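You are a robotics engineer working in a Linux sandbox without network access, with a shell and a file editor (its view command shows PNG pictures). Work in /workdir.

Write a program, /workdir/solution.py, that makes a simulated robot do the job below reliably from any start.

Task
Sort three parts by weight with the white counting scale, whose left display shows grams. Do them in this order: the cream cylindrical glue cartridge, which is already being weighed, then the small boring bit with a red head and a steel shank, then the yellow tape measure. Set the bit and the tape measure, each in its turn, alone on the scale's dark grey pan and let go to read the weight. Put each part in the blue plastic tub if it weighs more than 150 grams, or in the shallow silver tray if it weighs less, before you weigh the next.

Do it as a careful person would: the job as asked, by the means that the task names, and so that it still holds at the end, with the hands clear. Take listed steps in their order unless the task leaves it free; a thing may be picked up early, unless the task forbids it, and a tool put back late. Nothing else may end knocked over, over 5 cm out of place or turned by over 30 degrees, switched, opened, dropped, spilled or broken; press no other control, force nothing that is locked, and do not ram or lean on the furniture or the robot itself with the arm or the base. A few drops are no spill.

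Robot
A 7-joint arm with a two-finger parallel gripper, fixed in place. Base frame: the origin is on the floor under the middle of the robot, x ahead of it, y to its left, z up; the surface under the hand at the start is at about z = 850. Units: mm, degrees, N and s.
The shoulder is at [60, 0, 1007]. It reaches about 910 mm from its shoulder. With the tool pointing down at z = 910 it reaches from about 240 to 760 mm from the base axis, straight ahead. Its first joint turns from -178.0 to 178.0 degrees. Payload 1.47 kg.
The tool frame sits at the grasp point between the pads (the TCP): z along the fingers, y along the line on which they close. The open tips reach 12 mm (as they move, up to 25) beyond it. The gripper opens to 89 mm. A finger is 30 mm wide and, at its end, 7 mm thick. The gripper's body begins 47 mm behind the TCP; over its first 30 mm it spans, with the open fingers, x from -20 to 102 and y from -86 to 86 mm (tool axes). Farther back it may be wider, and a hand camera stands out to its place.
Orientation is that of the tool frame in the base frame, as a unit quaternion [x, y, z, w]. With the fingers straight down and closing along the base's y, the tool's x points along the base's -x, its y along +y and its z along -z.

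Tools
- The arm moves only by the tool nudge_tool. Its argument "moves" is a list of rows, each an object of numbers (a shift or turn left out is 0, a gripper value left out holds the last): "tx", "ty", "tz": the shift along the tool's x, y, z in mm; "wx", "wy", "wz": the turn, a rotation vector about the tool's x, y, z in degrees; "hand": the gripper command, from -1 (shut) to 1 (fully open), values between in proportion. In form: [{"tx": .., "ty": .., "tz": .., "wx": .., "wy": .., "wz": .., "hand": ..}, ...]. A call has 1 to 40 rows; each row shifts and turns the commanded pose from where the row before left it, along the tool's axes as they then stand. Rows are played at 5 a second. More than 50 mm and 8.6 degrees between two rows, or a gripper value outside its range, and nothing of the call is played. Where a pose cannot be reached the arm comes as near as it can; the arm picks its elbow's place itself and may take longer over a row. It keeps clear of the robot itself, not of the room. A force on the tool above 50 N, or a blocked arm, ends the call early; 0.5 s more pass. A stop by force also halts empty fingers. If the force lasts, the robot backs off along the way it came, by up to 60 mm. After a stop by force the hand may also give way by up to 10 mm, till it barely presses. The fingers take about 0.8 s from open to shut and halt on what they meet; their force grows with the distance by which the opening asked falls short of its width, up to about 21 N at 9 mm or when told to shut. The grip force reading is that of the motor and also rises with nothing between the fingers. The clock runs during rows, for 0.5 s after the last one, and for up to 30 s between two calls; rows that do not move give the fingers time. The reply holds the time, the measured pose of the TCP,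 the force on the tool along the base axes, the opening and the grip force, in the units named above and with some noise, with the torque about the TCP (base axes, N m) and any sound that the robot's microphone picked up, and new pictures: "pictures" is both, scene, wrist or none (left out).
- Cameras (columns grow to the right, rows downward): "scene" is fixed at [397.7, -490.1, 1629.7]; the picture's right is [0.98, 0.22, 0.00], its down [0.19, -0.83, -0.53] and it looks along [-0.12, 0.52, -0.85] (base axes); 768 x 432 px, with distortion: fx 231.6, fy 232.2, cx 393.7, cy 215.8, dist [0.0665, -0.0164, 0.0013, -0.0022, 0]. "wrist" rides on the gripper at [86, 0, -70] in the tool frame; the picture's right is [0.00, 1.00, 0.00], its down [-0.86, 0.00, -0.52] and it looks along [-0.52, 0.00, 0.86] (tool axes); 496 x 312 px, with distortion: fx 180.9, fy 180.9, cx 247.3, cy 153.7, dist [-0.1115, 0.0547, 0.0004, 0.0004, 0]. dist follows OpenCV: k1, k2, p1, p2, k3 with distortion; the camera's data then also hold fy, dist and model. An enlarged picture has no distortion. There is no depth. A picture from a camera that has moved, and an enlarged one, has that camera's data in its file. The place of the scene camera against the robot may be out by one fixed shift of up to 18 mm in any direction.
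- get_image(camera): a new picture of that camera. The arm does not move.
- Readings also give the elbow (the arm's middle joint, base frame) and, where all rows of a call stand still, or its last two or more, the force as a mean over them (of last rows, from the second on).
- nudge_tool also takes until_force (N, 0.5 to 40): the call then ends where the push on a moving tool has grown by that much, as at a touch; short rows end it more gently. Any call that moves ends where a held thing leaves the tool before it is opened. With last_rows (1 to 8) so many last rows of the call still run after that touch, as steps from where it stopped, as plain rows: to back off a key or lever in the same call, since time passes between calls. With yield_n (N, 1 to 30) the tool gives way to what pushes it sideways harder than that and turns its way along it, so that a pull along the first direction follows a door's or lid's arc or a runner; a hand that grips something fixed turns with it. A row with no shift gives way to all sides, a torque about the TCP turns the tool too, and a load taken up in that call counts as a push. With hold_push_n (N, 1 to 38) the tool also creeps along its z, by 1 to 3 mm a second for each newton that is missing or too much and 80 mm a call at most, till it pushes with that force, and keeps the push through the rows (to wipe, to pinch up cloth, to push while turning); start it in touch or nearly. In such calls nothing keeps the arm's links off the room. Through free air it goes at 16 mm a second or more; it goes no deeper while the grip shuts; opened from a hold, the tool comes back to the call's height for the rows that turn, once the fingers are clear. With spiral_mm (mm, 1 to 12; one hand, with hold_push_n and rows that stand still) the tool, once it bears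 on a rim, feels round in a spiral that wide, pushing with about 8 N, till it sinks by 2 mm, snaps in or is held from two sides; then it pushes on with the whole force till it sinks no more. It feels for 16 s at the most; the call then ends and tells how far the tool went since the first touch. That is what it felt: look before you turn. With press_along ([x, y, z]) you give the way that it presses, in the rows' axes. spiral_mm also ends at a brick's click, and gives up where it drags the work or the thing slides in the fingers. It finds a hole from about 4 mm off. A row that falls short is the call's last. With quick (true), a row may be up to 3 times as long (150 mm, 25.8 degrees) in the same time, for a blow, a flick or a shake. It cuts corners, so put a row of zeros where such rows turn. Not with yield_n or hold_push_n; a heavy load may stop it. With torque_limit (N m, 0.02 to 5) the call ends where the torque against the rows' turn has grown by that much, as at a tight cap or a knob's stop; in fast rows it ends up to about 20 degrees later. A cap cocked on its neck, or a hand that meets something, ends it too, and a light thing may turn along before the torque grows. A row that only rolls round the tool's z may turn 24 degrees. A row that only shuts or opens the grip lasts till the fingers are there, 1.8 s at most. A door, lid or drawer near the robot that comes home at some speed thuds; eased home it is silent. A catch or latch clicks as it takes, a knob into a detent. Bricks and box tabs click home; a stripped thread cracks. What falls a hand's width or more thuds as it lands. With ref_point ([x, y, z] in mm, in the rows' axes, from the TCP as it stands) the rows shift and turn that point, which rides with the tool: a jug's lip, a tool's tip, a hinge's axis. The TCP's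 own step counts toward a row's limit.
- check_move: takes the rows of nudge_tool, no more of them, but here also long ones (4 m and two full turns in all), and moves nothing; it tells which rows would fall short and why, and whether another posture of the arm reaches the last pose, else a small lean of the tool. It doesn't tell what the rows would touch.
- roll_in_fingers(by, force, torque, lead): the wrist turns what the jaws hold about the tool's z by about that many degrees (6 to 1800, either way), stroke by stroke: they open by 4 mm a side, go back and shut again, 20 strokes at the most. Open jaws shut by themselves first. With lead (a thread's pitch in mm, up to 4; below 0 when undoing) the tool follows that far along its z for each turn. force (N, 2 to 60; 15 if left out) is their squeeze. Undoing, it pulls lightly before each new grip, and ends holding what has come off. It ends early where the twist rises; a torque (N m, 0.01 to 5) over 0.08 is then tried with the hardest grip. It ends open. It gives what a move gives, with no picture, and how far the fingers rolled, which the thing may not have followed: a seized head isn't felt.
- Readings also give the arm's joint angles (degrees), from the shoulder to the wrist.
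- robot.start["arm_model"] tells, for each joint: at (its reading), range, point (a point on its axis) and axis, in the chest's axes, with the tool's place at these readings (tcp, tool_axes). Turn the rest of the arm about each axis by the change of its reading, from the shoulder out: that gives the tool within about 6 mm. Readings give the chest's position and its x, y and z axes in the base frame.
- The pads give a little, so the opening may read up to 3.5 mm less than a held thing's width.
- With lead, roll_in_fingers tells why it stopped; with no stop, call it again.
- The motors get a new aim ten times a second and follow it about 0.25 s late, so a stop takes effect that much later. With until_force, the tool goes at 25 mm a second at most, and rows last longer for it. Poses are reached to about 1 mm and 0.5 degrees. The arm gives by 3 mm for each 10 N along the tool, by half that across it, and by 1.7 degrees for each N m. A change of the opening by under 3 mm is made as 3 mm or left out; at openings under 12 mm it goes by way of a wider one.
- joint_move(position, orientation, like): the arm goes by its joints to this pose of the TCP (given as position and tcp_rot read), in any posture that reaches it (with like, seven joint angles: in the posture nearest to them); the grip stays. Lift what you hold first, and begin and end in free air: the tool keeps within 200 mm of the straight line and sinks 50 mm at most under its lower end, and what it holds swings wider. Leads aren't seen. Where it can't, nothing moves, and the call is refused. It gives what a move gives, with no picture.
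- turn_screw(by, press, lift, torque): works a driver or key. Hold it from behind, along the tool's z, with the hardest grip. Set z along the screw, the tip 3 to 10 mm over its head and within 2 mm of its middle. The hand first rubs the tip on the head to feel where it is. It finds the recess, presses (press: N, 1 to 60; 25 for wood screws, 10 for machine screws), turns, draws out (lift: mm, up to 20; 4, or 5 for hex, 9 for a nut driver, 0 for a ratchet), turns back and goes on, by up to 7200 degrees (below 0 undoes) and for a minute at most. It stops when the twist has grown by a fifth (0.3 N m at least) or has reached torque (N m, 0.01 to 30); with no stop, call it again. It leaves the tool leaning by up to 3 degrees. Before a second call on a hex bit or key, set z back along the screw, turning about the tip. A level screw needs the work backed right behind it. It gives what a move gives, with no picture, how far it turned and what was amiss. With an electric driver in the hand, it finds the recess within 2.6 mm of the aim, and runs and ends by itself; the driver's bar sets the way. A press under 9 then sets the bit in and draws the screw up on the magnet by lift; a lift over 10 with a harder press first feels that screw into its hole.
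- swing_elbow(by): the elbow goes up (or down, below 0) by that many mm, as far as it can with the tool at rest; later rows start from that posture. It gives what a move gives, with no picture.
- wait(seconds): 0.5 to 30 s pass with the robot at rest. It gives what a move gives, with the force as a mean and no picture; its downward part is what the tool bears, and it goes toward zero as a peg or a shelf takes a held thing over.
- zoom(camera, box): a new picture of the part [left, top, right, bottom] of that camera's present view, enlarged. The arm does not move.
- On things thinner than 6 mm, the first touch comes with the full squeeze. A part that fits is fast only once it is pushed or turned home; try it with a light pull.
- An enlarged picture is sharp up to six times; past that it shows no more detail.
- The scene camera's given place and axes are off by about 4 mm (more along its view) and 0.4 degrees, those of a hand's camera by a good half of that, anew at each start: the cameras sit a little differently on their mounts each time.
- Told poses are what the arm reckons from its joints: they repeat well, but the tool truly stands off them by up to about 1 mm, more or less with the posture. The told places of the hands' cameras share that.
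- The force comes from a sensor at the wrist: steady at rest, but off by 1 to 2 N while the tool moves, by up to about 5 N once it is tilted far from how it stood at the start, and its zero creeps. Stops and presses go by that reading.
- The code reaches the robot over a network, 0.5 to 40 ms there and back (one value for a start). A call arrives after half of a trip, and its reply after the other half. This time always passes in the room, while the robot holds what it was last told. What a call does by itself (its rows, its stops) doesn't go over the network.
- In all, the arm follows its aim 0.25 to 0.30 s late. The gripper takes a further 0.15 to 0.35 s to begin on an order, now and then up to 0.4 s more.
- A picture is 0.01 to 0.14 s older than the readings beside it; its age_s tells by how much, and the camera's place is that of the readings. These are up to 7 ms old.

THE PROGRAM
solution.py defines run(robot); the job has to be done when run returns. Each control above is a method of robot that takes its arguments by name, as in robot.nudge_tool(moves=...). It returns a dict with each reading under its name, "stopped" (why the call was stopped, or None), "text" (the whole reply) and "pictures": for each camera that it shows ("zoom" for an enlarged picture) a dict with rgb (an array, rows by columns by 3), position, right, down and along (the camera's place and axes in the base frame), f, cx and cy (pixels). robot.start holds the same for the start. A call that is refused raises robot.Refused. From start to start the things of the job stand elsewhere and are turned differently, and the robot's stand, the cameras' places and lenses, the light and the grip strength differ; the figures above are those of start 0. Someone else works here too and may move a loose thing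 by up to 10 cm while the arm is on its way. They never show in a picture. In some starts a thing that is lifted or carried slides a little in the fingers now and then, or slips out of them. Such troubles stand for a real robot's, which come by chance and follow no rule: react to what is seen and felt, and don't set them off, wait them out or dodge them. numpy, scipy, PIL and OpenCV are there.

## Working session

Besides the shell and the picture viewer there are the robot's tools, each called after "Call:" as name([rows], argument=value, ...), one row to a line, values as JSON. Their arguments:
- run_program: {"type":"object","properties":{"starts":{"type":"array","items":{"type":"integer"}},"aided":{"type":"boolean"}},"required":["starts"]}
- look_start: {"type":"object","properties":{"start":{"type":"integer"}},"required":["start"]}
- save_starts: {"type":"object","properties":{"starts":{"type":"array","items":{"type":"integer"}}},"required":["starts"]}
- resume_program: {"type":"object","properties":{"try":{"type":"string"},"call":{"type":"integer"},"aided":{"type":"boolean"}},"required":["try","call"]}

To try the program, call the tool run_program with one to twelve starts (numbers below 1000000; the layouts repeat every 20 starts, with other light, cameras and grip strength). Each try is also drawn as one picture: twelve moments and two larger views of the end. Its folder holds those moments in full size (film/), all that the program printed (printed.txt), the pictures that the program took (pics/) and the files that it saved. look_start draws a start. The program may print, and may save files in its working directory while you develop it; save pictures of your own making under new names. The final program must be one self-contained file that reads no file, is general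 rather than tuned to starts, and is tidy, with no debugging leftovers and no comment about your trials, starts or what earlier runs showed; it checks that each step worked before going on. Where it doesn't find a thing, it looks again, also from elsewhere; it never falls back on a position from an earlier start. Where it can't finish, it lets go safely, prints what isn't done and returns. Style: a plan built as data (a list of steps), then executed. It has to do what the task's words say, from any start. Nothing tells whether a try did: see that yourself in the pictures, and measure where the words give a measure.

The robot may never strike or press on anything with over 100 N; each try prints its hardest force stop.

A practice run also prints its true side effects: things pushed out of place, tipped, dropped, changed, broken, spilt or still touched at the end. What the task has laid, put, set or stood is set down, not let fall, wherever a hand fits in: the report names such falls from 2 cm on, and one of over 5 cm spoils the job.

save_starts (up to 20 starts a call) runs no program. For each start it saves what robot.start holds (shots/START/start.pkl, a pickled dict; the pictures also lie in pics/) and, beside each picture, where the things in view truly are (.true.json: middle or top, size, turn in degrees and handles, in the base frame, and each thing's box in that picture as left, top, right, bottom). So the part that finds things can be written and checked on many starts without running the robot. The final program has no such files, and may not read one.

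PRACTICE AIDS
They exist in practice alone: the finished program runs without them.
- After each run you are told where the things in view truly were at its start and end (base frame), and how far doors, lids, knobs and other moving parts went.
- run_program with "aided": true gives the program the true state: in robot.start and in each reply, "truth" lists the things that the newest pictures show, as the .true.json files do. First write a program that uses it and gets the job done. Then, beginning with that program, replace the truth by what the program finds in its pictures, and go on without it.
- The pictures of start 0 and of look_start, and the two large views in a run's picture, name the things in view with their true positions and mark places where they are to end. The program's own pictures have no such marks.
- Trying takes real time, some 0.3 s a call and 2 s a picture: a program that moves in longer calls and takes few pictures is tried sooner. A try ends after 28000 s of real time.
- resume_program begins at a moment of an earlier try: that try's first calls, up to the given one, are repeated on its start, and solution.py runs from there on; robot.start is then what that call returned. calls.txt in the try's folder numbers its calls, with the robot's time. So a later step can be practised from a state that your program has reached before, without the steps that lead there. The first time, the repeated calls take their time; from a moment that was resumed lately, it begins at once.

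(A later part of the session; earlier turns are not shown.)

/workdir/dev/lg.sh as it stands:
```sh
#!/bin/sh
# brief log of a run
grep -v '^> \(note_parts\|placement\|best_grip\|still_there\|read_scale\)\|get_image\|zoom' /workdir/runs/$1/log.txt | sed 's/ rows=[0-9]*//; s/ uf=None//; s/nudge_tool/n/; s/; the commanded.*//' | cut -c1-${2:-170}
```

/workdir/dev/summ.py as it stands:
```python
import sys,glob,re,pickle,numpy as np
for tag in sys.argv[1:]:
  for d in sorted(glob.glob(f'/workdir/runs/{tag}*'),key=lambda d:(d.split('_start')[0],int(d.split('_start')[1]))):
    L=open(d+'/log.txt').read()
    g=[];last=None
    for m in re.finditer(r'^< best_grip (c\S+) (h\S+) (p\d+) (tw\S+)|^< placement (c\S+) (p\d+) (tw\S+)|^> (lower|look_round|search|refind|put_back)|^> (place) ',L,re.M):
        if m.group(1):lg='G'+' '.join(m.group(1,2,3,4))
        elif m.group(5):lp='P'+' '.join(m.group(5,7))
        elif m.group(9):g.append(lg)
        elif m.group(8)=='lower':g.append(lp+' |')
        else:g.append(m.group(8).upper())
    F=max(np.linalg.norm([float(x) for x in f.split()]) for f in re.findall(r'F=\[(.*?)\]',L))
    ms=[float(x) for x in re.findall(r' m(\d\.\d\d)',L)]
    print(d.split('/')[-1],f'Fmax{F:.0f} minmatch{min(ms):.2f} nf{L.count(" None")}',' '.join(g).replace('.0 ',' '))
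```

Call:
run_program(starts=[105,90,91,92,93,94,95,96,97,98,99])

```text
start 105: the program ran to its end; ended at 317 s after 169 calls; force stops 0; side effects: none; picture: runs/019_start105/film.png
truly, at the start (base frame, mm): glue cartridge middle [543.0, 112.0, 966.0], turned -134.0 degrees; picking tub middle [620.0, -130.0, 885.0], turned -180.0 degrees; hinge boring bit middle [429.0, 454.0, 881.0], turned -177.0 degrees; scale pan top [640.0, 150.0, 936.0], turned -90.0 degrees; drip tray middle [526.0, -430.0, 870.0], turned 50.0 degrees; tape measure middle [337.0, -1.0, 867.0], turned -58.0 degrees; tare button middle [440.0, 240.0, 944.0], slid to -0.0 (shut 0.0, open 4.0); piece weight dial middle [388.0, 50.0, 895.0], turned to -0.0 degrees (shut -60.0, open 60.0); print button middle [554.0, 465.0, 931.0], slid to -0.0 (shut 0.0, open 4.0); counting scale middle [600.0, 150.0, 894.0], turned -90.0 degrees; scale pan middle [640.0, 150.0, 930.0], slid to 0.2 (shut -2.0, open 8.0)
truly, at the end (base frame, mm): glue cartridge middle [569.0, -129.0, 884.0], turned -176.0 degrees; picking tub middle [620.0, -130.0, 885.0], turned -180.0 degrees; hinge boring bit middle [525.0, -430.0, 885.0], turned 107.0 degrees; scale pan top [640.0, 150.0, 936.0], turned -90.0 degrees; drip tray middle [526.0, -430.0, 870.0], turned 50.0 degrees; tape measure middle [662.0, -129.0, 871.0], turned 45.0 degrees; piece weight dial middle [388.0, 50.0, 895.0], turned to -0.0 degrees (shut -60.0, open 60.0)
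truly, parts that move: tare button slides from 0 (shut) to 4 (open) mm: -0 at the start, -0 to -0 on the way, -0 at the end; piece weight dial turns from -60 (shut) to 60 (open) degrees: -0 at the start, -0 to -0 on the way, -0 at the end; print button slides from 0 (shut) to 4 (open) mm: -0 at the start, -0 to -0 on the way, -0 at the end; scale pan slides from -2 (shut) to 8 (open) mm: 0.2 at the start, -0 to 0.2 on the way, -0 at the end; printer lid turns from 0 (shut) to 95 (open) degrees: -0 at the start, -0 to -0 on the way, -0 at the end; gauge plunger slides from 0 (shut) to 45 (open) mm: -0 at the start, -0 to -0 on the way, -0 at the end
glue cartridge: 197 g, for the tub
trying again: the fingers closed to 0.0 mm
boring bit: 90 g, for the tray
tape measure: 200 g, for the tub

start 90: the program ran to its end; ended at 278 s after 149 calls; force stops 0; side effects: none; picture: runs/019_start90/film.png
truly, at the start (base frame, mm): glue cartridge middle [640.0, 167.0, 966.0], turned -18.0 degrees; picking tub middle [720.0, -130.0, 885.0], turned 180.0 degrees; hinge boring bit middle [477.0, 325.0, 881.0], turned -69.0 degrees; scale pan top [740.0, 150.0, 936.0], turned -90.0 degrees; drip tray middle [519.0, -527.0, 870.0], turned 41.0 degrees; tape measure middle [415.0, -236.0, 867.0], turned -107.0 degrees; tare button middle [540.0, 240.0, 944.0], slid to -0.0 (shut 0.0, open 4.0); piece weight dial middle [488.0, 50.0, 895.0], turned to -0.0 degrees (shut -60.0, open 60.0)
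truly, at the end (base frame, mm): glue cartridge middle [672.0, -129.0, 884.0], turned -45.0 degrees; picking tub middle [720.0, -130.0, 885.0], turned -180.0 degrees; hinge boring bit middle [521.0, -526.0, 885.0], turned 133.0 degrees; scale pan top [740.0, 150.0, 936.0], turned -90.0 degrees; drip tray middle [519.0, -527.0, 870.0], turned 41.0 degrees; tape measure middle [772.0, -130.0, 871.0], turned -102.0 degrees; piece weight dial middle [488.0, 50.0, 895.0], turned to -0.0 degrees (shut -60.0, open 60.0); tare button middle [540.0, 240.0, 944.0], slid to -0.0 (shut 0.0, open 4.0); scale pan middle [740.0, 150.0, 930.0], slid to -0.0 (shut -2.0, open 8.0); counting scale middle [700.0, 150.0, 894.0], turned -90.0 degrees
truly, parts that move: tare button slides from 0 (shut) to 4 (open) mm: -0 at the start, -0 to -0 on the way, -0 at the end; piece weight dial turns from -60 (shut) to 60 (open) degrees: -0 at the start, -0 to -0 on the way, -0 at the end; scale pan slides from -2 (shut) to 8 (open) mm: 0.2 at the start, -0 to 0.2 on the way, -0 at the end; print button slides from 0 (shut) to 4 (open) mm: -0 at the start, -0 to -0 on the way, -0 at the end; printer lid turns from 0 (shut) to 95 (open) degrees: -0 at the start, -0 to -0 on the way, -0 at the end; repair wax stick drawer slides from 0 (shut) to 440 (open) mm: 0 at the start, 0 to 0 on the way, 0 at the end; third bottom right small parts cabinet drawer slides from 0 (shut) to 125 (open) mm: 0 at the start, 0 to 0 on the way, 0 at the end; third bottom third small parts cabinet drawer slides from 0 (shut) to 125 (open) mm: 0 at the start, 0 to 0 on the way, 0 at the end
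glue cartridge: 197 g, for the tub
boring bit: 90 g, for the tray
tape measure: 200 g, for the tub

start 91: the program ran to its end; ended at 288 s after 156 calls; force stops 0; side effects: none; picture: runs/019_start91/film.png
truly, at the start (base frame, mm): glue cartridge middle [648.0, 65.0, 966.0], turned -82.0 degrees; picking tub middle [620.0, -180.0, 885.0], turned -180.0 degrees; hinge boring bit middle [305.0, 557.0, 881.0], turned -94.0 degrees; scale pan top [640.0, 100.0, 936.0], turned -90.0 degrees; drip tray middle [435.0, -454.0, 870.0], turned -48.0 degrees; tape measure middle [342.0, -144.0, 867.0], turned -118.0 degrees; tare button middle [440.0, 190.0, 944.0], slid to -0.0 (shut 0.0, open 4.0); piece weight dial middle [388.0, 0.0, 895.0], turned to -0.0 degrees (shut -60.0, open 60.0); scale pan middle [640.0, 100.0, 930.0], slid to 0.2 (shut -2.0, open 8.0); counting scale middle [600.0, 100.0, 894.0], turned -90.0 degrees
truly, at the end (base frame, mm): glue cartridge middle [669.0, -179.0, 884.0], turned -105.0 degrees; picking tub middle [620.0, -180.0, 885.0], turned -180.0 degrees; hinge boring bit middle [437.0, -455.0, 885.0], turned 161.0 degrees; scale pan top [640.0, 100.0, 936.0], turned -90.0 degrees; drip tray middle [435.0, -454.0, 870.0], turned -48.0 degrees; tape measure middle [570.0, -180.0, 871.0], turned -125.0 degrees; piece weight dial middle [388.0, 0.0, 895.0], turned to -0.0 degrees (shut -60.0, open 60.0); scale pan middle [640.0, 100.0, 930.0], slid to -0.0 (shut -2.0, open 8.0); counting scale middle [600.0, 100.0, 894.0], turned -90.0 degrees; tare button middle [440.0, 190.0, 944.0], slid to -0.0 (shut 0.0, open 4.0)
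truly, parts that move: tare button slides from 0 (shut) to 4 (open) mm: -0 at the start, -0 to -0 on the way, -0 at the end; piece weight dial turns from -60 (shut) to 60 (open) degrees: -0 at the start, -0 to -0 on the way, -0 at the end; scale pan slides from -2 (shut) to 8 (open) mm: 0.2 at the start, -0 to 0.2 on the way, -0 at the end; print button slides from 0 (shut) to 4 (open) mm: -0 at the start, -0 to -0 on the way, -0 at the end; printer lid turns from 0 (shut) to 95 (open) degrees: -0 at the start, -0 to -0 on the way, -0 at the end; third bottom third small parts cabinet drawer slides from 0 (shut) to 125 (open) mm: 0 at the start, 0 to 0 on the way, 0 at the end; third bottom right small parts cabinet drawer slides from 0 (shut) to 125 (open) mm: 0 at the start, 0 to 0 on the way, 0 at the end; third bottom second small parts cabinet drawer slides from 0 (shut) to 125 (open) mm: 0 at the start, 0 to 0 on the way, 0 at the end
glue cartridge: 197 g, for the tub
boring bit: 90 g, for the tray
tape measure: 200 g, for the tub

start 92: the program ran to its end; ended at 335 s after 170 calls; force stops 0; side effects: none; picture: runs/019_start92/film.png
truly, at the start (base frame, mm): glue cartridge middle [652.0, 249.0, 966.0], turned -105.0 degrees; picking tub middle [615.0, -250.0, 885.0], turned -75.0 degrees; hinge boring bit middle [573.0, 394.0, 881.0], turned 68.0 degrees; scale pan top [640.0, 150.0, 936.0], turned -90.0 degrees; drip tray middle [527.0, -540.0, 870.0], turned -130.0 degrees; tape measure middle [434.0, -224.0, 867.0], turned 102.0 degrees; piece weight dial middle [388.0, 50.0, 895.0], turned to -0.0 degrees (shut -60.0, open 60.0); tare button middle [440.0, 240.0, 944.0], slid to -0.0 (shut 0.0, open 4.0); counting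 scale middle [600.0, 150.0, 894.0], turned -90.0 degrees; scale pan middle [640.0, 150.0, 930.0], slid to 0.2 (shut -2.0, open 8.0)
truly, at the end (base frame, mm): glue cartridge middle [629.0, -298.0, 884.0], turned 177.0 degrees; picking tub middle [615.0, -250.0, 885.0], turned -75.0 degrees; hinge boring bit middle [527.0, -540.0, 885.0], turned -10.0 degrees; scale pan top [640.0, 150.0, 936.0], turned -90.0 degrees; drip tray middle [527.0, -540.0, 870.0], turned -130.0 degrees; tape measure middle [605.0, -212.0, 871.0], turned 48.0 degrees; piece weight dial middle [388.0, 50.0, 895.0], turned to -0.0 degrees (shut -60.0, open 60.0)
truly, parts that move: piece weight dial turns from -60 (shut) to 60 (open) degrees: -0 at the start, -0 to -0 on the way, -0 at the end; tare button slides from 0 (shut) to 4 (open) mm: -0 at the start, -0 to -0 on the way, -0 at the end; scale pan slides from -2 (shut) to 8 (open) mm: 0.2 at the start, -0 to 0.2 on the way, -0 at the end; print button slides from 0 (shut) to 4 (open) mm: -0 at the start, -0 to -0 on the way, -0 at the end; printer lid turns from 0 (shut) to 95 (open) degrees: -0 at the start, -0 to -0 on the way, -0 at the end; third bottom third small parts cabinet drawer slides from 0 (shut) to 125 (open) mm: 0 at the start, 0 to 0 on the way, 0 at the end; third bottom right small parts cabinet drawer slides from 0 (shut) to 125 (open) mm: 0 at the start, 0 to 0 on the way, 0 at the end; third bottom left small parts cabinet drawer slides from 0 (shut) to 125 (open) mm: 0 at the start, 0 to 0 on the way, 0 at the end
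glue cartridge: 197 g, for the tub
boring bit: 90 g, for the tray
tape measure: 200 g, for the tub

start 93: the program ran to its end; ended at 311 s after 157 calls; force stops 0; side effects: none; picture: runs/019_start93/film.png
truly, at the start (base frame, mm): glue cartridge middle [528.0, 694.0, 966.0], turned -55.0 degrees; picking tub middle [641.0, 180.0, 885.0], turned 35.0 degrees; hinge boring bit middle [32.0, 713.0, 881.0], turned -100.0 degrees; scale pan top [453.0, 594.0, 936.0], turned -45.0 degrees; drip tray middle [856.0, 0.0, 870.0], turned 63.0 degrees; tape measure middle [345.0, 272.0, 867.0], turned 112.0 degrees; tare button middle [247.0, 516.0, 944.0], slid to -0.0 (shut 0.0, open 4.0); piece weight dial middle [345.0, 345.0, 895.0], turned to -0.0 degrees (shut -60.0, open 60.0)
truly, at the end (base frame, mm): glue cartridge middle [670.0, 225.0, 884.0], turned -34.0 degrees; picking tub middle [641.0, 180.0, 885.0], turned 35.0 degrees; hinge boring bit middle [856.0, 0.0, 885.0], turned -163.0 degrees; scale pan top [453.0, 594.0, 936.0], turned -45.0 degrees; drip tray middle [856.0, 0.0, 870.0], turned 63.0 degrees; tape measure middle [602.0, 150.0, 871.0], turned 1.0 degrees; piece weight dial middle [345.0, 345.0, 895.0], turned to -0.0 degrees (shut -60.0, open 60.0)
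truly, parts that move: tare button slides from 0 (shut) to 4 (open) mm: -0 at the start, -0 to -0 on the way, -0 at the end; piece weight dial turns from -60 (shut) to 60 (open) degrees: -0 at the start, -0 to -0 on the way, -0 at the end; scale pan slides from -2 (shut) to 8 (open) mm: 0.2 at the start, -0 to 0.2 on the way, -0 at the end; print button slides from 0 (shut) to 4 (open) mm: -0 at the start, -0 to -0 on the way, -0 at the end; third bottom third small parts cabinet drawer slides from 0 (shut) to 125 (open) mm: 0 at the start, 0 to 0 on the way, 0 at the end; third bottom second small parts cabinet drawer slides from 0 (shut) to 125 (open) mm: 0 at the start, 0 to 0 on the way, 0 at the end; third bottom right small parts cabinet drawer slides from 0 (shut) to 125 (open) mm: 0 at the start, 0 to 0 on the way, 0 at the end; printer lid turns from 0 (shut) to 95 (open) degrees: -0 at the start, -0 to -0 on the way, -0 at the end
glue cartridge: 197 g, for the tub
boring bit: 90 g, for the tray
tape measure: 200 g, for the tub

start 94: the program ran to its end; ended at 292 s after 162 calls; force stops 0; side effects: none; picture: runs/019_start94/film.png
truly, at the start (base frame, mm): glue cartridge middle [551.0, 149.0, 967.0], turned 114.0 degrees; picking tub middle [636.0, -159.0, 885.0], turned -4.0 degrees; hinge boring bit middle [465.0, 494.0, 881.0], turned 169.0 degrees; scale pan top [690.0, 100.0, 936.0], turned -90.0 degrees; drip tray middle [554.0, -450.0, 870.0], turned -100.0 degrees; tape measure middle [398.0, -139.0, 867.0], turned 172.0 degrees; tare button middle [490.0, 190.0, 944.0], slid to -0.0 (shut 0.0, open 4.0); print button middle [604.0, 415.0, 931.0], slid to -0.0 (shut 0.0, open 4.0); piece weight dial middle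 [438.0, 0.0, 895.0], turned to -0.0 degrees (shut -60.0, open 60.0); counting scale middle [650.0, 100.0, 894.0], turned -90.0 degrees; scale pan middle [690.0, 100.0, 930.0], slid to 0.1 (shut -2.0, open 8.0); printer lid middle [719.0, 470.0, 966.0], turned to -0.0 degrees (shut 0.0, open 95.0); label printer middle [680.0, 470.0, 901.0], turned -90.0 degrees
truly, at the end (base frame, mm): glue cartridge middle [687.0, -161.0, 884.0], turned 106.0 degrees; picking tub middle [636.0, -159.0, 885.0], turned -4.0 degrees; hinge boring bit middle [556.0, -449.0, 885.0], turned 97.0 degrees; scale pan top [690.0, 100.0, 936.0], turned -90.0 degrees; drip tray middle [554.0, -450.0, 870.0], turned -100.0 degrees; tape measure middle [599.0, -154.0, 871.0], turned 135.0 degrees; piece weight dial middle [438.0, 0.0, 895.0], turned to -0.0 degrees (shut -60.0, open 60.0)
truly, parts that move: tare button slides from 0 (shut) to 4 (open) mm: -0 at the start, -0 to -0 on the way, -0 at the end; print button slides from 0 (shut) to 4 (open) mm: -0 at the start, -0 to -0 on the way, -0 at the end; piece weight dial turns from -60 (shut) to 60 (open) degrees: -0 at the start, -0 to -0 on the way, -0 at the end; scale pan slides from -2 (shut) to 8 (open) mm: 0.1 at the start, -0 to 0.2 on the way, -0 at the end; printer lid turns from 0 (shut) to 95 (open) degrees: -0 at the start, -0 to -0 on the way, -0 at the end; repair wax stick drawer slides from 0 (shut) to 440 (open) mm: 0 at the start, 0 to 0 on the way, 0 at the end; third bottom third small parts cabinet drawer slides from 0 (shut) to 125 (open) mm: 0 at the start, 0 to 0 on the way, 0 at the end
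glue cartridge: 200 g, for the tub
boring bit: 90 g, for the tray
tape measure: 200 g, for the tub

start 95: the program ran to its end; ended at 317 s after 171 calls; force stops 0; side effects: none; picture: runs/019_start95/film.png
truly, at the start (base frame, mm): glue cartridge middle [549.0, 5.0, 967.0], turned 157.0 degrees; picking tub middle [670.0, -180.0, 885.0], turned -180.0 degrees; hinge boring bit middle [385.0, 465.0, 881.0], turned 36.0 degrees; scale pan top [690.0, 100.0, 936.0], turned -90.0 degrees; drip tray middle [463.0, -611.0, 870.0], turned 169.0 degrees; tape measure middle [398.0, -198.0, 867.0], turned 60.0 degrees; piece weight dial middle [438.0, 0.0, 895.0], turned to -0.0 degrees (shut -60.0, open 60.0)
truly, at the end (base frame, mm): glue cartridge middle [619.0, -179.0, 884.0], turned 117.0 degrees; picking tub middle [670.0, -180.0, 885.0], turned -180.0 degrees; hinge boring bit middle [432.0, -605.0, 885.0], turned -76.0 degrees; scale pan top [690.0, 100.0, 936.0], turned -90.0 degrees; drip tray middle [463.0, -611.0, 870.0], turned 169.0 degrees; tape measure middle [711.0, -176.0, 871.0], turned 132.0 degrees; piece weight dial middle [438.0, 0.0, 895.0], turned to -0.0 degrees (shut -60.0, open 60.0)
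truly, parts that move: piece weight dial turns from -60 (shut) to 60 (open) degrees: -0 at the start, -0 to -0 on the way, -0 at the end; tare button slides from 0 (shut) to 4 (open) mm: -0 at the start, -0 to -0 on the way, -0 at the end; scale pan slides from -2 (shut) to 8 (open) mm: 0.1 at the start, -0 to 0.2 on the way, -0 at the end; print button slides from 0 (shut) to 4 (open) mm: -0 at the start, -0 to -0 on the way, -0 at the end; repair wax stick drawer slides from 0 (shut) to 440 (open) mm: 0 at the start, 0 to 0 on the way, 0 at the end; printer lid turns from 0 (shut) to 95 (open) degrees: -0 at the start, -0 to -0 on the way, -0 at the end; gauge plunger slides from 0 (shut) to 45 (open) mm: -0 at the start, -0 to -0 on the way, -0 at the end
glue cartridge: 200 g, for the tub
boring bit: 90 g, for the tray
tape measure: 200 g, for the tub

start 96: the program ran to its end; ended at 402 s after 221 calls; force stops 0; side effects: none; picture: runs/019_start96/film.png
truly, at the start (base frame, mm): glue cartridge middle [570.0, 164.0, 966.0], turned -154.0 degrees; picking tub middle [670.0, -130.0, 885.0], turned -180.0 degrees; hinge boring bit middle [569.0, 341.0, 881.0], turned -113.0 degrees; scale pan top [690.0, 150.0, 936.0], turned -90.0 degrees; drip tray middle [577.0, -609.0, 870.0], turned 34.0 degrees; tape measure middle [364.0, -217.0, 867.0], turned 145.0 degrees; piece weight dial middle [438.0, 50.0, 895.0], turned to -0.0 degrees (shut -60.0, open 60.0)
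truly, at the end (base frame, mm): glue cartridge middle [624.0, -130.0, 884.0], turned 164.0 degrees; picking tub middle [670.0, -130.0, 885.0], turned -180.0 degrees; hinge boring bit middle [577.0, -612.0, 885.0], turned 97.0 degrees; scale pan top [690.0, 150.0, 936.0], turned -90.0 degrees; drip tray middle [577.0, -609.0, 870.0], turned 34.0 degrees; tape measure middle [720.0, -130.0, 871.0], turned 152.0 degrees; piece weight dial middle [438.0, 50.0, 895.0], turned to -0.0 degrees (shut -60.0, open 60.0); tare button middle [490.0, 240.0, 944.0], slid to -0.0 (shut 0.0, open 4.0); scale pan middle [690.0, 150.0, 930.0], slid to -0.0 (shut -2.0, open 8.0); counting scale middle [650.0, 150.0, 894.0], turned -90.0 degrees
truly, parts that move: piece weight dial turns from -60 (shut) to 60 (open) degrees: -0 at the start, -0 to -0 on the way, -0 at the end; tare button slides from 0 (shut) to 4 (open) mm: -0 at the start, -0 to -0 on the way, -0 at the end; scale pan slides from -2 (shut) to 8 (open) mm: 0.2 at the start, -0 to 0.2 on the way, -0 at the end; print button slides from 0 (shut) to 4 (open) mm: -0 at the start, -0 to -0 on the way, -0 at the end; printer lid turns from 0 (shut) to 95 (open) degrees: -0 at the start, -0 to -0 on the way, -0 at the end; third bottom third small parts cabinet drawer slides from 0 (shut) to 125 (open) mm: 0 at the start, 0 to 0 on the way, 0 at the end; third bottom right small parts cabinet drawer slides from 0 (shut) to 125 (open) mm: 0 at the start, 0 to 0 on the way, 0 at the end
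glue cartridge: 200 g, for the tub
the glue cartridge fell out of the fingers
trying again: stopped in row 7: the held thing left the tool; the commanded pose is now the measured one
boring bit: 90 g, for the tray
the tape measure fell out of the fingers
trying again: stopped in row 13: the held thing left the tool; the commanded pose is now the measured one
the tape measure fell out of the fingers
trying again: stopped in row 6: the held thing left the tool; the commanded pose is now the measured one
tape measure: 200 g, for the tub
the tape measure fell out of the fingers
trying again: stopped in row 6: the held thing left the tool; the commanded pose is now the measured one

start 97: the program ran to its end; ended at 302 s after 162 calls; force stops 0; side effects: none; picture: runs/019_start97/film.png
truly, at the start (base frame, mm): glue cartridge middle [612.0, 28.0, 966.0], turned -96.0 degrees; picking tub middle [541.0, -229.0, 885.0], turned 102.0 degrees; hinge boring bit middle [531.0, 282.0, 881.0], turned -14.0 degrees; scale pan top [640.0, 100.0, 936.0], turned -90.0 degrees; drip tray middle [446.0, -495.0, 870.0], turned 171.0 degrees; tape measure middle [341.0, -256.0, 867.0], turned 77.0 degrees
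truly, at the end (base frame, mm): glue cartridge middle [550.0, -278.0, 884.0], turned -155.0 degrees; picking tub middle [541.0, -229.0, 885.0], turned 102.0 degrees; hinge boring bit middle [446.0, -495.0, 885.0], turned -157.0 degrees; scale pan top [640.0, 100.0, 936.0], turned -90.0 degrees; drip tray middle [446.0, -495.0, 870.0], turned 171.0 degrees; tape measure middle [533.0, -190.0, 871.0], turned 49.0 degrees; piece weight dial middle [388.0, 0.0, 895.0], turned to -0.0 degrees (shut -60.0, open 60.0)
truly, parts that move: piece weight dial turns from -60 (shut) to 60 (open) degrees: -0 at the start, -0 to -0 on the way, -0 at the end; scale pan slides from -2 (shut) to 8 (open) mm: 0.2 at the start, -0 to 0.2 on the way, -0 at the end; tare button slides from 0 (shut) to 4 (open) mm: -0 at the start, -0 to -0 on the way, -0 at the end; print button slides from 0 (shut) to 4 (open) mm: -0 at the start, -0 to -0 on the way, -0 at the end; printer lid turns from 0 (shut) to 95 (open) degrees: -0 at the start, -0 to -0 on the way, -0 at the end; third bottom right small parts cabinet drawer slides from 0 (shut) to 125 (open) mm: 0 at the start, 0 to 0 on the way, 0 at the end; repair wax stick drawer slides from 0 (shut) to 440 (open) mm: 0 at the start, 0 to 0 on the way, 0 at the end
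glue cartridge: 197 g, for the tub
boring bit: 90 g, for the tray
tape measure: 200 g, for the tub

start 98: the program ran to its end; ended at 279 s after 151 calls; force stops 0; side effects: none; picture: runs/019_start98/film.png
truly, at the start (base frame, mm): glue cartridge middle [737.0, 190.0, 966.0], turned -24.0 degrees; picking tub middle [670.0, -180.0, 885.0], turned -180.0 degrees; hinge boring bit middle [422.0, 500.0, 881.0], turned -102.0 degrees; scale pan top [690.0, 100.0, 936.0], turned -90.0 degrees; drip tray middle [646.0, -543.0, 870.0], turned -105.0 degrees; tape measure middle [419.0, -211.0, 867.0], turned 83.0 degrees; piece weight dial middle [438.0, 0.0, 895.0], turned to -0.0 degrees (shut -60.0, open 60.0); tare button middle [490.0, 190.0, 944.0], slid to -0.0 (shut 0.0, open 4.0)
truly, at the end (base frame, mm): glue cartridge middle [720.0, -180.0, 884.0], turned -41.0 degrees; picking tub middle [670.0, -180.0, 885.0], turned -180.0 degrees; hinge boring bit middle [649.0, -542.0, 885.0], turned 162.0 degrees; scale pan top [690.0, 100.0, 936.0], turned -90.0 degrees; drip tray middle [646.0, -543.0, 870.0], turned -105.0 degrees; tape measure middle [623.0, -178.0, 871.0], turned 56.0 degrees; piece weight dial middle [438.0, 0.0, 895.0], turned to -0.0 degrees (shut -60.0, open 60.0); tare button middle [490.0, 190.0, 944.0], slid to -0.0 (shut 0.0, open 4.0)
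truly, parts that move: piece weight dial turns from -60 (shut) to 60 (open) degrees: -0 at the start, -0 to -0 on the way, -0 at the end; tare button slides from 0 (shut) to 4 (open) mm: -0 at the start, -0 to -0 on the way, -0 at the end; scale pan slides from -2 (shut) to 8 (open) mm: 0.2 at the start, -0 to 0.2 on the way, -0 at the end; print button slides from 0 (shut) to 4 (open) mm: -0 at the start, -0 to -0 on the way, -0 at the end; printer lid turns from 0 (shut) to 95 (open) degrees: -0 at the start, -0 to -0 on the way, -0 at the end; third bottom left small parts cabinet drawer slides from 0 (shut) to 125 (open) mm: 0 at the start, 0 to 0 on the way, 0 at the end; repair wax stick drawer slides from 0 (shut) to 440 (open) mm: 0 at the start, 0 to 0 on the way, 0 at the end
glue cartridge: 197 g, for the tub
boring bit: 90 g, for the tray
tape measure: 200 g, for the tub

start 99: the program ran to its end; ended at 392 s after 211 calls; force stops 0; side effects: none; picture: runs/019_start99/film.png
truly, at the start (base frame, mm): glue cartridge middle [652.0, 97.0, 966.0], turned 38.0 degrees; picking tub middle [685.0, -182.0, 885.0], turned -179.0 degrees; hinge boring bit middle [462.0, 225.0, 881.0], turned 18.0 degrees; scale pan top [740.0, 100.0, 936.0], turned -90.0 degrees; drip tray middle [703.0, -429.0, 870.0], turned 26.0 degrees; tape measure middle [411.0, -356.0, 867.0], turned 95.0 degrees; piece weight dial middle [488.0, 0.0, 895.0], turned to -0.0 degrees (shut -60.0, open 60.0); tare button middle [540.0, 190.0, 944.0], slid to -0.0 (shut 0.0, open 4.0)
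truly, at the end (base frame, mm): glue cartridge middle [637.0, -181.0, 884.0], turned 13.0 degrees; picking tub middle [685.0, -182.0, 885.0], turned -179.0 degrees; hinge boring bit middle [725.0, -442.0, 866.0], turned -133.0 degrees; scale pan top [740.0, 100.0, 936.0], turned -90.0 degrees; drip tray middle [703.0, -429.0, 870.0], turned 26.0 degrees; tape measure middle [737.0, -179.0, 871.0], turned -137.0 degrees; piece weight dial middle [488.0, 0.0, 895.0], turned to -0.0 degrees (shut -60.0, open 60.0); tare button middle [540.0, 190.0, 944.0], slid to -0.0 (shut 0.0, open 4.0)
truly, parts that move: piece weight dial turns from -60 (shut) to 60 (open) degrees: -0 at the start, -0 to -0 on the way, -0 at the end; tare button slides from 0 (shut) to 4 (open) mm: -0 at the start, -0 to -0 on the way, -0 at the end; scale pan slides from -2 (shut) to 8 (open) mm: 0.2 at the start, -0 to 0.2 on the way, -0 at the end; print button slides from 0 (shut) to 4 (open) mm: -0 at the start, -0 to -0 on the way, -0 at the end; repair wax stick drawer slides from 0 (shut) to 440 (open) mm: 0 at the start, 0 to 0 on the way, 0 at the end; printer lid turns from 0 (shut) to 95 (open) degrees: -0 at the start, -0 to -0 on the way, -0 at the end; third bottom right small parts cabinet drawer slides from 0 (shut) to 125 (open) mm: 0 at the start, 0 to 0 on the way, 0 at the end; third bottom third small parts cabinet drawer slides from 0 (shut) to 125 (open) mm: 0 at the start, 0 to 0 on the way, 0 at the end
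glue cartridge: 197 g, for the tub
the boring bit fell out of the fingers
trying again: stopped in row 7: the held thing left the tool; the commanded pose is now the measured one
boring bit: 90 g, for the tray
tape measure: 200 g, for the tub
```

```bash
cd /workdir/dev; python3 summ.py 019; sh lg.sh 019_start105 170 | grep -B16 -A22 "closed to"; grep cpu ../runs/019*/log.txt
```

```text
019_start90 Fmax3 minmatch0.84 nf0 Gc0 h38/62 p0 tw0 Pc0.3 tw1 | Gc2.6 h46/10 p0 tw70 Pc1 tw-0 | Gc1.2 h46/10 p10 tw0 Pc0 tw0 | Gc0.4 h18/65 p0 tw18 Pc0 tw0 | Gc1.2 h18/65 p10 tw-1 Pc6.8 tw-1 |
019_start91 Fmax2 minmatch0.77 nf0 Gc0 h38/62 p0 tw0 Pc0.3 tw-1 | Gc0 h46/10 p0 tw0 Pc0 tw0 | Gc0 h46/10 p0 tw0 Pc0 tw0 | Gc0 h18/65 p0 tw-0 Pc0 tw0 | Gc0 h18/65 p0 tw1 Pc1.7 tw-13 |
019_start92 Fmax2 minmatch0.59 nf0 Gc0 h38/62 p0 tw0 Pc1 tw-27 | LOOK_ROUND Gc18.3 h46/10s p30 tw-10 Pc0 tw0 | Gc1.2 h46/10 p10 tw0 Pc0 tw0 | Gc0.9 h18/65 p0 tw44 Pc0 tw0 | Gc0 h18/65 p0 tw0 Pc2.8 tw-18 |
019_start93 Fmax3 minmatch0.90 nf0 Gc9 h48/62 p50 tw0 Pc10.6 tw57 | Gc3.1 h46/10 p20 tw-30 Pc0 tw0 | Gc3.6 h46/10 p30 tw0 Pc0 tw0 | Gc3.3 h18/65 p10 tw58 Pc0 tw0 | Gc1.4 h18/65 p10 tw11 Pc7.8 tw-14 |
019_start94 Fmax2 minmatch0.85 nf0 Gc0.2 h38/62 p0 tw-10 Pc0 tw0 | Gc0 h38/62 p0 tw0 Pc0.3 tw14 | Gc1.6 h46/10 p10 tw-20 Pc0 tw0 | Gc0 h46/10 p0 tw0 Pc0 tw0 | Gc0.3 h18/65 p0 tw14 Pc0 tw0 | Gc0 h18/65 p0 tw-0 Pc2.2 tw-29 |
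019_start95 Fmax3 minmatch0.88 nf0 Gc0 h38/62 p0 tw0 Pc0 tw0 | Gc0 h38/62 p0 tw0 Pc0.3 tw-14 | Gc0 h46/10 p0 tw0 Pc0 tw0 | Gc1.2 h46/10 p10 tw0 Pc0 tw2 | Gc0 h18/65 p0 tw2 Pc0 tw0 | Gc0 h18/65 p0 tw-1 Pc3.7 tw59 |
019_start96 Fmax3 minmatch0.86 nf0 Gc0 h38/62 p0 tw0 Pc0 tw0 | Gc0 h38/62 p0 tw0 Pc0.3 tw-14 | Gc3.9 h46/10 p10 tw60 Pc0 tw0 | Gc3.6 h46/10 p30 tw0 Pc0 tw0 | Gc0 h18/65 p0 tw1 Gc0 h18/65 p0 tw-2 Pc0 tw0 | Gc0.1 h18/65 p0 tw4 Pc3.9 tw-16 |
019_start97 Fmax3 minmatch0.69 nf0 Gc0 h38/62 p0 tw0 Pc1 tw-26 | Gc6 h46/10 p10 tw60 Pc0 tw0 | Gc0 h46/10 p0 tw0 Pc0 tw0 | Gc0.7 h18/65 p0 tw33 Pc0 tw0 | Gc0.1 h18/65 p0 tw7 Pc2.8 tw-19 |
019_start98 Fmax2 minmatch0.84 nf0 Gc2.4 h38/62 p20 tw0 Pc1.7 tw14 | Gc0 h46/10 p0 tw0 Pc0 tw0 | Gc3.6 h46/10 p30 tw0 Pc0 tw0 | Gc0.5 h18/65 p0 tw25 Pc0 tw0 | Gc0 h18/65 p0 tw0 Pc3.9 tw-14 |
019_start99 Fmax2 minmatch0.57 nf2 Gc0 h38/62 p0 tw0 Pc0.3 tw1 | Gc3.3 h46/10 p10 tw-30 Gc1.4 h17/35 p0 tw72 Pc0 tw0 | Gc2.5 h17/35 p20 tw3 Pc0 tw0 | Gc0.8 h18/65 p0 tw-38 Pc0 tw0 | Gc1.4 h18/65 p10 tw9 Pc4.8 tw59 |
019_start105 Fmax2 minmatch0.76 nf0 Gc0 h38/62 p0 tw0 Pc0.3 tw-14 | Gc2.4 h46/10 p10 tw-30 Pc0 tw0 | Gc0 h46/10 p0 tw0 Pc0 tw0 | LOOK_ROUND Gc15.4 h18/65s p0 tw-133 Pc0 tw0 | Gc0.3 h18/65 p0 tw-13 Pc3.1 tw-31 |
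> locate glue cartridge
   #42 n t=79.0 p=[ 508.9 -112.7  993.9] w=88.9 F=[ 0.2 -0.2  0. ] j=[13, -20, -26, 140, -17, 34, 12]  
< seen v1 glue s0 [ 567.3 -128.3  854.     0. ] m0.98
> weigh boring bit
> locate boring bit
   #44 n t=83.4 p=[389.3 405.4 992.7] w=88.9 F=[ 0.2 -0.  -0.2] j=[50, -6, 0, 129, 0, 32, 0]  
< seen v1 bori s0 [426.4 453.2 850.    0. ] m0.95
> approach boring bit scale
< best_grip c5.3 h46/10 p20 tw10 yaw61 hover1061
   #46 n t=87.3 p=[ 427.   453.  1060.9] w=88.9 F=[ 0.1  0.1 -0.3] j=[50, 5, 0, 102, 5, 54, -14]  
< seen v1 bori s0 [426.5 453.9 850.    0. ] m0.92
> pick boring bit
   #48 n t=88.8 p=[ 426.9  453.  1061. ] w=38.5 F=[ 0.1  0.1 -0.3] j=[50, 5, 0, 102, 5, 54, -14]  
   #49 n t=90.3 p=[ 426.5  453.  1061.5] w=38.5 F=[ 0.1 -0.  -0.2] j=[50, 5, 0, 102, 4, 53, -13]  
   #50 n uf=5 t=97.7 p=[426.  452.1 894.7] w=38.5 F=[-0.2  0.  -0.2] j=[52, 14, -2, 118, 8, 28, -17]  
   #51 n t=99.0 p=[426.  452.1 894.7] w=0.0 F=[-0.1  0.  -0.3] j=[52, 14, -2, 118, 8, 28, -17]  
PRINT trying again: the fingers closed to 0.0 mm
> recover 
   #52 n t=100.1 p=[426.  452.1 894.7] w=17.8 F=[-0.1 -0.  -0.3] j=[52, 14, -2, 118, 8, 28, -17]  
   #53 n t=102.3 p=[426.2 452.5 977.6] w=17.8 F=[ 0.1  0.  -0.3] j=[52, 8, -2, 112, 6, 40, -15]  
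   #54 n t=104.0 p=[426.5 452.1 977.3] w=88.9 F=[ 0.1  0.  -0.4] j=[52, 8, -2, 112, 7, 40, -15]  
   #55 wait t=106.0 p=[426.6 452.1 977.3] w=88.9 F=[ 0.2 -0.  -0.4] j=[52, 8, -2, 112, 7, 40, -15]  
> locate boring bit
   #56 n t=107.8 p=[386.9 404.2 991.1] w=88.9 F=[ 0.  -0.  -0.3] j=[52, -7, -1, 130, 0, 32, 0]  
< seen v1 bori s0 [418.8 536.1 850.    0. ] m0.95
> approach boring bit scale
< best_grip c2.4 h46/10 p10 tw-30 yaw26 hover980
   #58 n t=111.4 p=[419.  536.9 980.7] w=88.9 F=[ 0.1 -0.3  0.1] j=[56, 28, 2, 80, -7, 64, 34]  
< seen v1 bori s0 [419.  536.4 850.    0. ] m0.89
> pick boring bit
   #60 n t=112.8 p=[418.9 536.8 980.8] w=38.5 F=[ 0.1 -0.2 -0. ] j=[56, 28, 2, 80, -7, 64, 34]  
   #61 n t=114.4 p=[418.  535.9 980.2] w=38.5 F=[ 0.1 -0.2 -0.2] j=[56, 28, 2, 80, -7, 64, 35]  
   #62 n uf=5 t=118.4 p=[419.4 535.9 895.2] w=38.5 F=[ 0.1 -0.1 -0.2] j=[58, 32, -1, 88, -6, 53, 35]  
   #63 n t=120.0 p=[419.5 535.8 895.6] w=9.4 F=[ 0.  -0.1 -0.1] j=[58, 32, -1, 88, -6, 53, 35]  
   #64 n t=122.1 p=[419.  535.6 980.2] w=9.4 F=[-0.1 -0.1 -1.1] j=[58, 28, 0, 80, -6, 64, 34]  
> place scale
< placement c0.0 p10 tw0 [595.8 149.5 982. ] hover1033
   #65 n t=128.0 p=[ 597.6  151.4 1034. ] w=9.4 F=[ 0.1 -0.1 -1. ] j=[29, 8, -14, 100, 2, 63, -2]  
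> lower 
../runs/019_start105/log.txt:cpu 32.7
../runs/019_start90/log.txt:cpu 27.5
../runs/019_start91/log.txt:cpu 26.0
../runs/019_start92/log.txt:cpu 40.0
../runs/019_start93/log.txt:cpu 32.3
../runs/019_start94/log.txt:cpu 26.1
../runs/019_start95/log.txt:cpu 28.7
../runs/019_start96/log.txt:cpu 35.7
../runs/019_start97/log.txt:cpu 27.8
../runs/019_start98/log.txt:cpu 26.3
../runs/019_start99/log.txt:cpu 37.3
```

```bash
cd /workdir/dev; sh lg.sh 019_start99 150 | grep -B4 -A75 "fell out"
```

```text
   #51 n t=98.0 p=[461.9 225.  957.5] w=9.9 F=[-0.3 -0.  -1.1] j=[2, -8, 29, 129, -2, 50, 32]  
> place scale
< placement c0.0 p10 tw0 [698.6  99.9 982. ] hover1033
   #52 n t=100.4 p=[ 501.4  204.8 1045.8] w=0.0 F=[-0.2  0.2  0.2] j=[0, -6, 25, 113, -2, 64, 25] stopped in row 7: the held thing left the tool
PRINT the boring bit fell out of the fingers
PRINT trying again: stopped in row 7: the held thing left the tool
> recover 
   #53 n t=101.8 p=[ 501.4  204.7 1045.4] w=18.0 F=[-0.2 -0.  -0.1] j=[0, -6, 25, 113, -2, 64, 25]  
   #54 n t=103.4 p=[ 501.4  204.7 1045.4] w=18.0 F=[-0.2 -0.  -0.1] j=[0, -6, 25, 113, -2, 64, 25]  
   #55 n t=104.9 p=[ 501.4  204.7 1045.4] w=88.7 F=[-0.2 -0.  -0.1] j=[0, -6, 25, 113, -2, 64, 25]  
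   #56 wait t=107.0 p=[ 501.4  204.7 1045.4] w=88.7 F=[-0.2  0.  -0.1] j=[0, -6, 25, 113, -2, 64, 25]  
> locate boring bit
   #57 n t=109.2 p=[444.7 178.  990.5] w=88.7 F=[-0.3  0.2 -0. ] j=[10, -27, 15, 147, 12, 34, -9]  
< seen v1 bori s0 [448.2 279.9 850.    0. ] m0.80
> approach boring bit scale
< best_grip c0.8 h46/10 p0 tw-40 yaw-4 hover957
   #59 n t=112.8 p=[447.9 280.6 956.9] w=88.7 F=[-0.1  0.1  0. ] j=[3, 3, 34, 116, -2, 62, 42]  
< seen v1 bori s1 [449.5 275.2 850.   17.8] m0.67
> locate boring bit
   #61 n t=115.7 p=[396.9 242.6 990.7] w=88.7 F=[-0.   0.3 -0.1] j=[17, -30, 19, 149, 16, 36, -12]  
< seen v1 bori s1 [450.8 275.1 850.   22.1] m0.65
   #63 n t=117.7 p=[383.  232.1 978.5] w=88.7 F=[-0.3  0.2  0. ] j=[22, -37, 16, 161, 23, 21, -16]  
< seen v2 bori s1 [453.1 276.2 850.   19.4] m0.67
   #65 n t=121.2 p=[457.8 184.  994.4] w=88.7 F=[0.  0.8 0.3] j=[58, -13, -50, 130, 40, 62, -108]  
< seen v3 bori s1 [452.1 275.8 850.   21. ] m0.65
   #67 n t=127.5 p=[359.  319.2 962.7] w=88.7 F=[-0.2 -0.5 -0.4] j=[-16, -31, 76, 135, -19, 48, 95]  
< seen v4 bori s1 [452.4 276.2 850.   16.6] m0.58
< best_grip c1.4 h17/35 p0 tw72 yaw107 hover930
   #69 swing_elbow t=130.1 p=[359.3 319.  962.7] w=88.7 F=[-0.6 -0.6 -0.4] j=[3, -12, 61, 133, -41, 58, 111]  
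   #70 n t=135.3 p=[453.2 276.7 929.9] w=88.7 F=[-0.1 -0.  -0.1] j=[44, 4, -9, 118, 1, 57, -72]  
< seen v1 bori None
> locate boring bit
   #72 n t=139.0 p=[401.1 239.  977.7] w=88.7 F=[-0.1  0.2 -0.1] j=[34, -27, 0, 150, 1, 32, -2]  
< seen v1 bori s1 [450.5 274.9 850.   23. ] m0.63
   #74 n t=140.8 p=[400.3 239.7 977.7] w=88.7 F=[-0.1  0.1 -0. ] j=[34, -27, 1, 150, 0, 32, 0]  
< seen v2 bori s1 [451.  275.1 850.   19.4] m0.62
   #76 n t=144.4 p=[461.3 179.8 993.6] w=88.7 F=[-0.1  0.8  0.4] j=[81, -27, -69, 132, 24, 54, -96]  
< seen v3 bori s1 [451.5 275.5 850.   22.2] m0.65
   #78 swing_elbow t=146.2 p=[461.  180.  993.6] w=88.7 F=[0.1 0.7 0.4] j=[58, -13, -51, 130, 40, 62, -108]  
   #79 n t=152.0 p=[363.7 316.8 949.2] w=88.7 F=[-0.6 -0.6 -0.4] j=[-18, -28, 78, 136, -23, 48, 100]  
< seen v4 bori s1 [451.7 276.  850.   15.5] m0.57
   #81 swing_elbow t=154.0 p=[364.6 316.8 950. ] w=88.7 F=[-0.2 -0.7 -0.4] j=[-8, -14, 70, 134, -40, 56, 112]  
   #82 n t=159.3 p=[452.8 276.1 929.6] w=88.7 F=[-0.3  0.1  0.1] j=[40, 4, -5, 118, 1, 58, -72]  
> pick boring bit
   #83 n t=160.6 p=[452.7 276.2 929.6] w=62.9 F=[-0.3  0.1 -0. ] j=[40, 4, -5, 118, 0, 57, -72]  
   #84 n t=162.2 p=[452.  276.9 929.6] w=62.9 F=[-0.1  0.2 -0.1] j=[40, 4, -5, 118, 1, 58, -72]  
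   #85 n uf=5 t=165.0 p=[452.  274.7 876.8] w=62.9 F=[-0.1 -0.1  0.1] j=[39, 8, -4, 123, 1, 49, -72]  
   #86 n t=166.9 p=[452.1 275.  876.8] w=34.7 F=[-0.1 -0.1  0.2] j=[39, 8, -4, 123, 1, 49, -72]  
   #87 n t=168.9 p=[452.5 276.5 930.4] w=34.7 F=[-0.1 -0.1 -0.9] j=[39, 4, -4, 118, 0, 58, -72]  
> place scale
< placement c0.0 p0 tw0 [698.6  99.9 963.2] hover1015
   #88 n t=175.6 p=[ 698.1   98.9 1013.9] w=34.3 F=[-0.1  0.2 -1. ] j=[21, 40, -22, 54, 14, 88, -6]  
> lower 
   #89 n uf=2.5 t=180.1 p=[698.6  99.5 962.9] w=34.3 F=[-0.1 -0.2  0.5] j=[22, 39, -22, 65, 14, 78, -6] stopped in row 20: the force on the tool chang
   #90 n t=181.2 p=[698.6  99.5 962.9] w=52.4 F=[-0.1 -0.2  0.2] j=[22, 39, -22, 65, 14, 78, -6]  
   #91 n t=183.0 p=[ 698.3   98.3 1007.8] w=52.4 F=[-0.1 -0.1 -0.2] j=[21, 39, -22, 57, 13, 85, -6]  
   #92 n t=184.6 p=[ 698.6   99.5 1007.6] w=88.4 F=[-0.1 -0.  -0.1] j=[21, 39, -22, 57, 13, 86, -6]  
> locate boring bit
   #93 n t=186.8 p=[ 635.8   89.9 1063.5] w=88.4 F=[-0.4 -0.1  0.1] j=[33, 2, -24, 108, 1, 46, -1]  
< seen v1 bori s1 [697.7  98.9 936.  101.8] m0.61
   #95 n t=191.4 p=[ 383.3  237.1 1020.6] w=88.4 F=[-0.1  0.1  0.1] j=[44, -15, -7, 124, -2, 71, 134]  
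   #98 wait t=192.7 p=[ 383.4  237.1 1020.6] w=88.4 F=[-0.1  0.1  0. ] j=[44, -15, -7, 124, -2, 71, 134]  
< read_scale 90
> locate boring bit
   #100 n t=197.2 p=[ 634.6   88.  1062.7] w=88.4 F=[-0.3  0.1 -0. ] j=[32, 2, -24, 109, 0, 45, 0]  
< seen v1 bori s0 [696.7  98.7 936.    0. ] m0.60
PRINT boring bit: 90 g, for the tray
> sort boring bit
> locate boring bit
   #102 n t=199.0 p=[ 634.5   89.4 1076.7] w=88.4 F=[-0.4 -0.1 -0.2] j=[32, 2, -24, 106, 1, 48, -1]  
< seen v1 bori s0 [696.7  98.8 936.    0. ] m0.61
> approach boring bit tray
> locate boring bit
   #104 n t=200.8 p=[ 634.4   89.6 1076.6] w=88.4 F=[-0.3  0.1 -0.1] j=[32, 1, -24, 107, 0, 47, 0]  
< seen v1 bori s1 [697.9  99.  936.  102.5] m0.61
   #106 n t=203.1 p=[ 588.8   81.6 1029.8] w=88.4 F=[-0.7 -0.1 -0.1] j=[3, -10, 0, 146, -27, -12, 23]  
< seen v2 bori s0 [693.   98.2 957.    0. ] m0.75
   #108 n t=206.8 p=[ 661.5    9.1 1049.1] w=88.4 F=[-0.1  0.7  0.1] j=[108, -64, -85, 94, -30, 63, -53]  
< seen v3 bori s1 [698.6  99.2 936.  102.6] m0.71
   #110 swing_elbow t=209.2 p=[ 661.8    8.1 1049.8] w=88.4 F=[-0.4  0.4  0.3] j=[127, -23, -132, 94, 30, 63, -90]  
```

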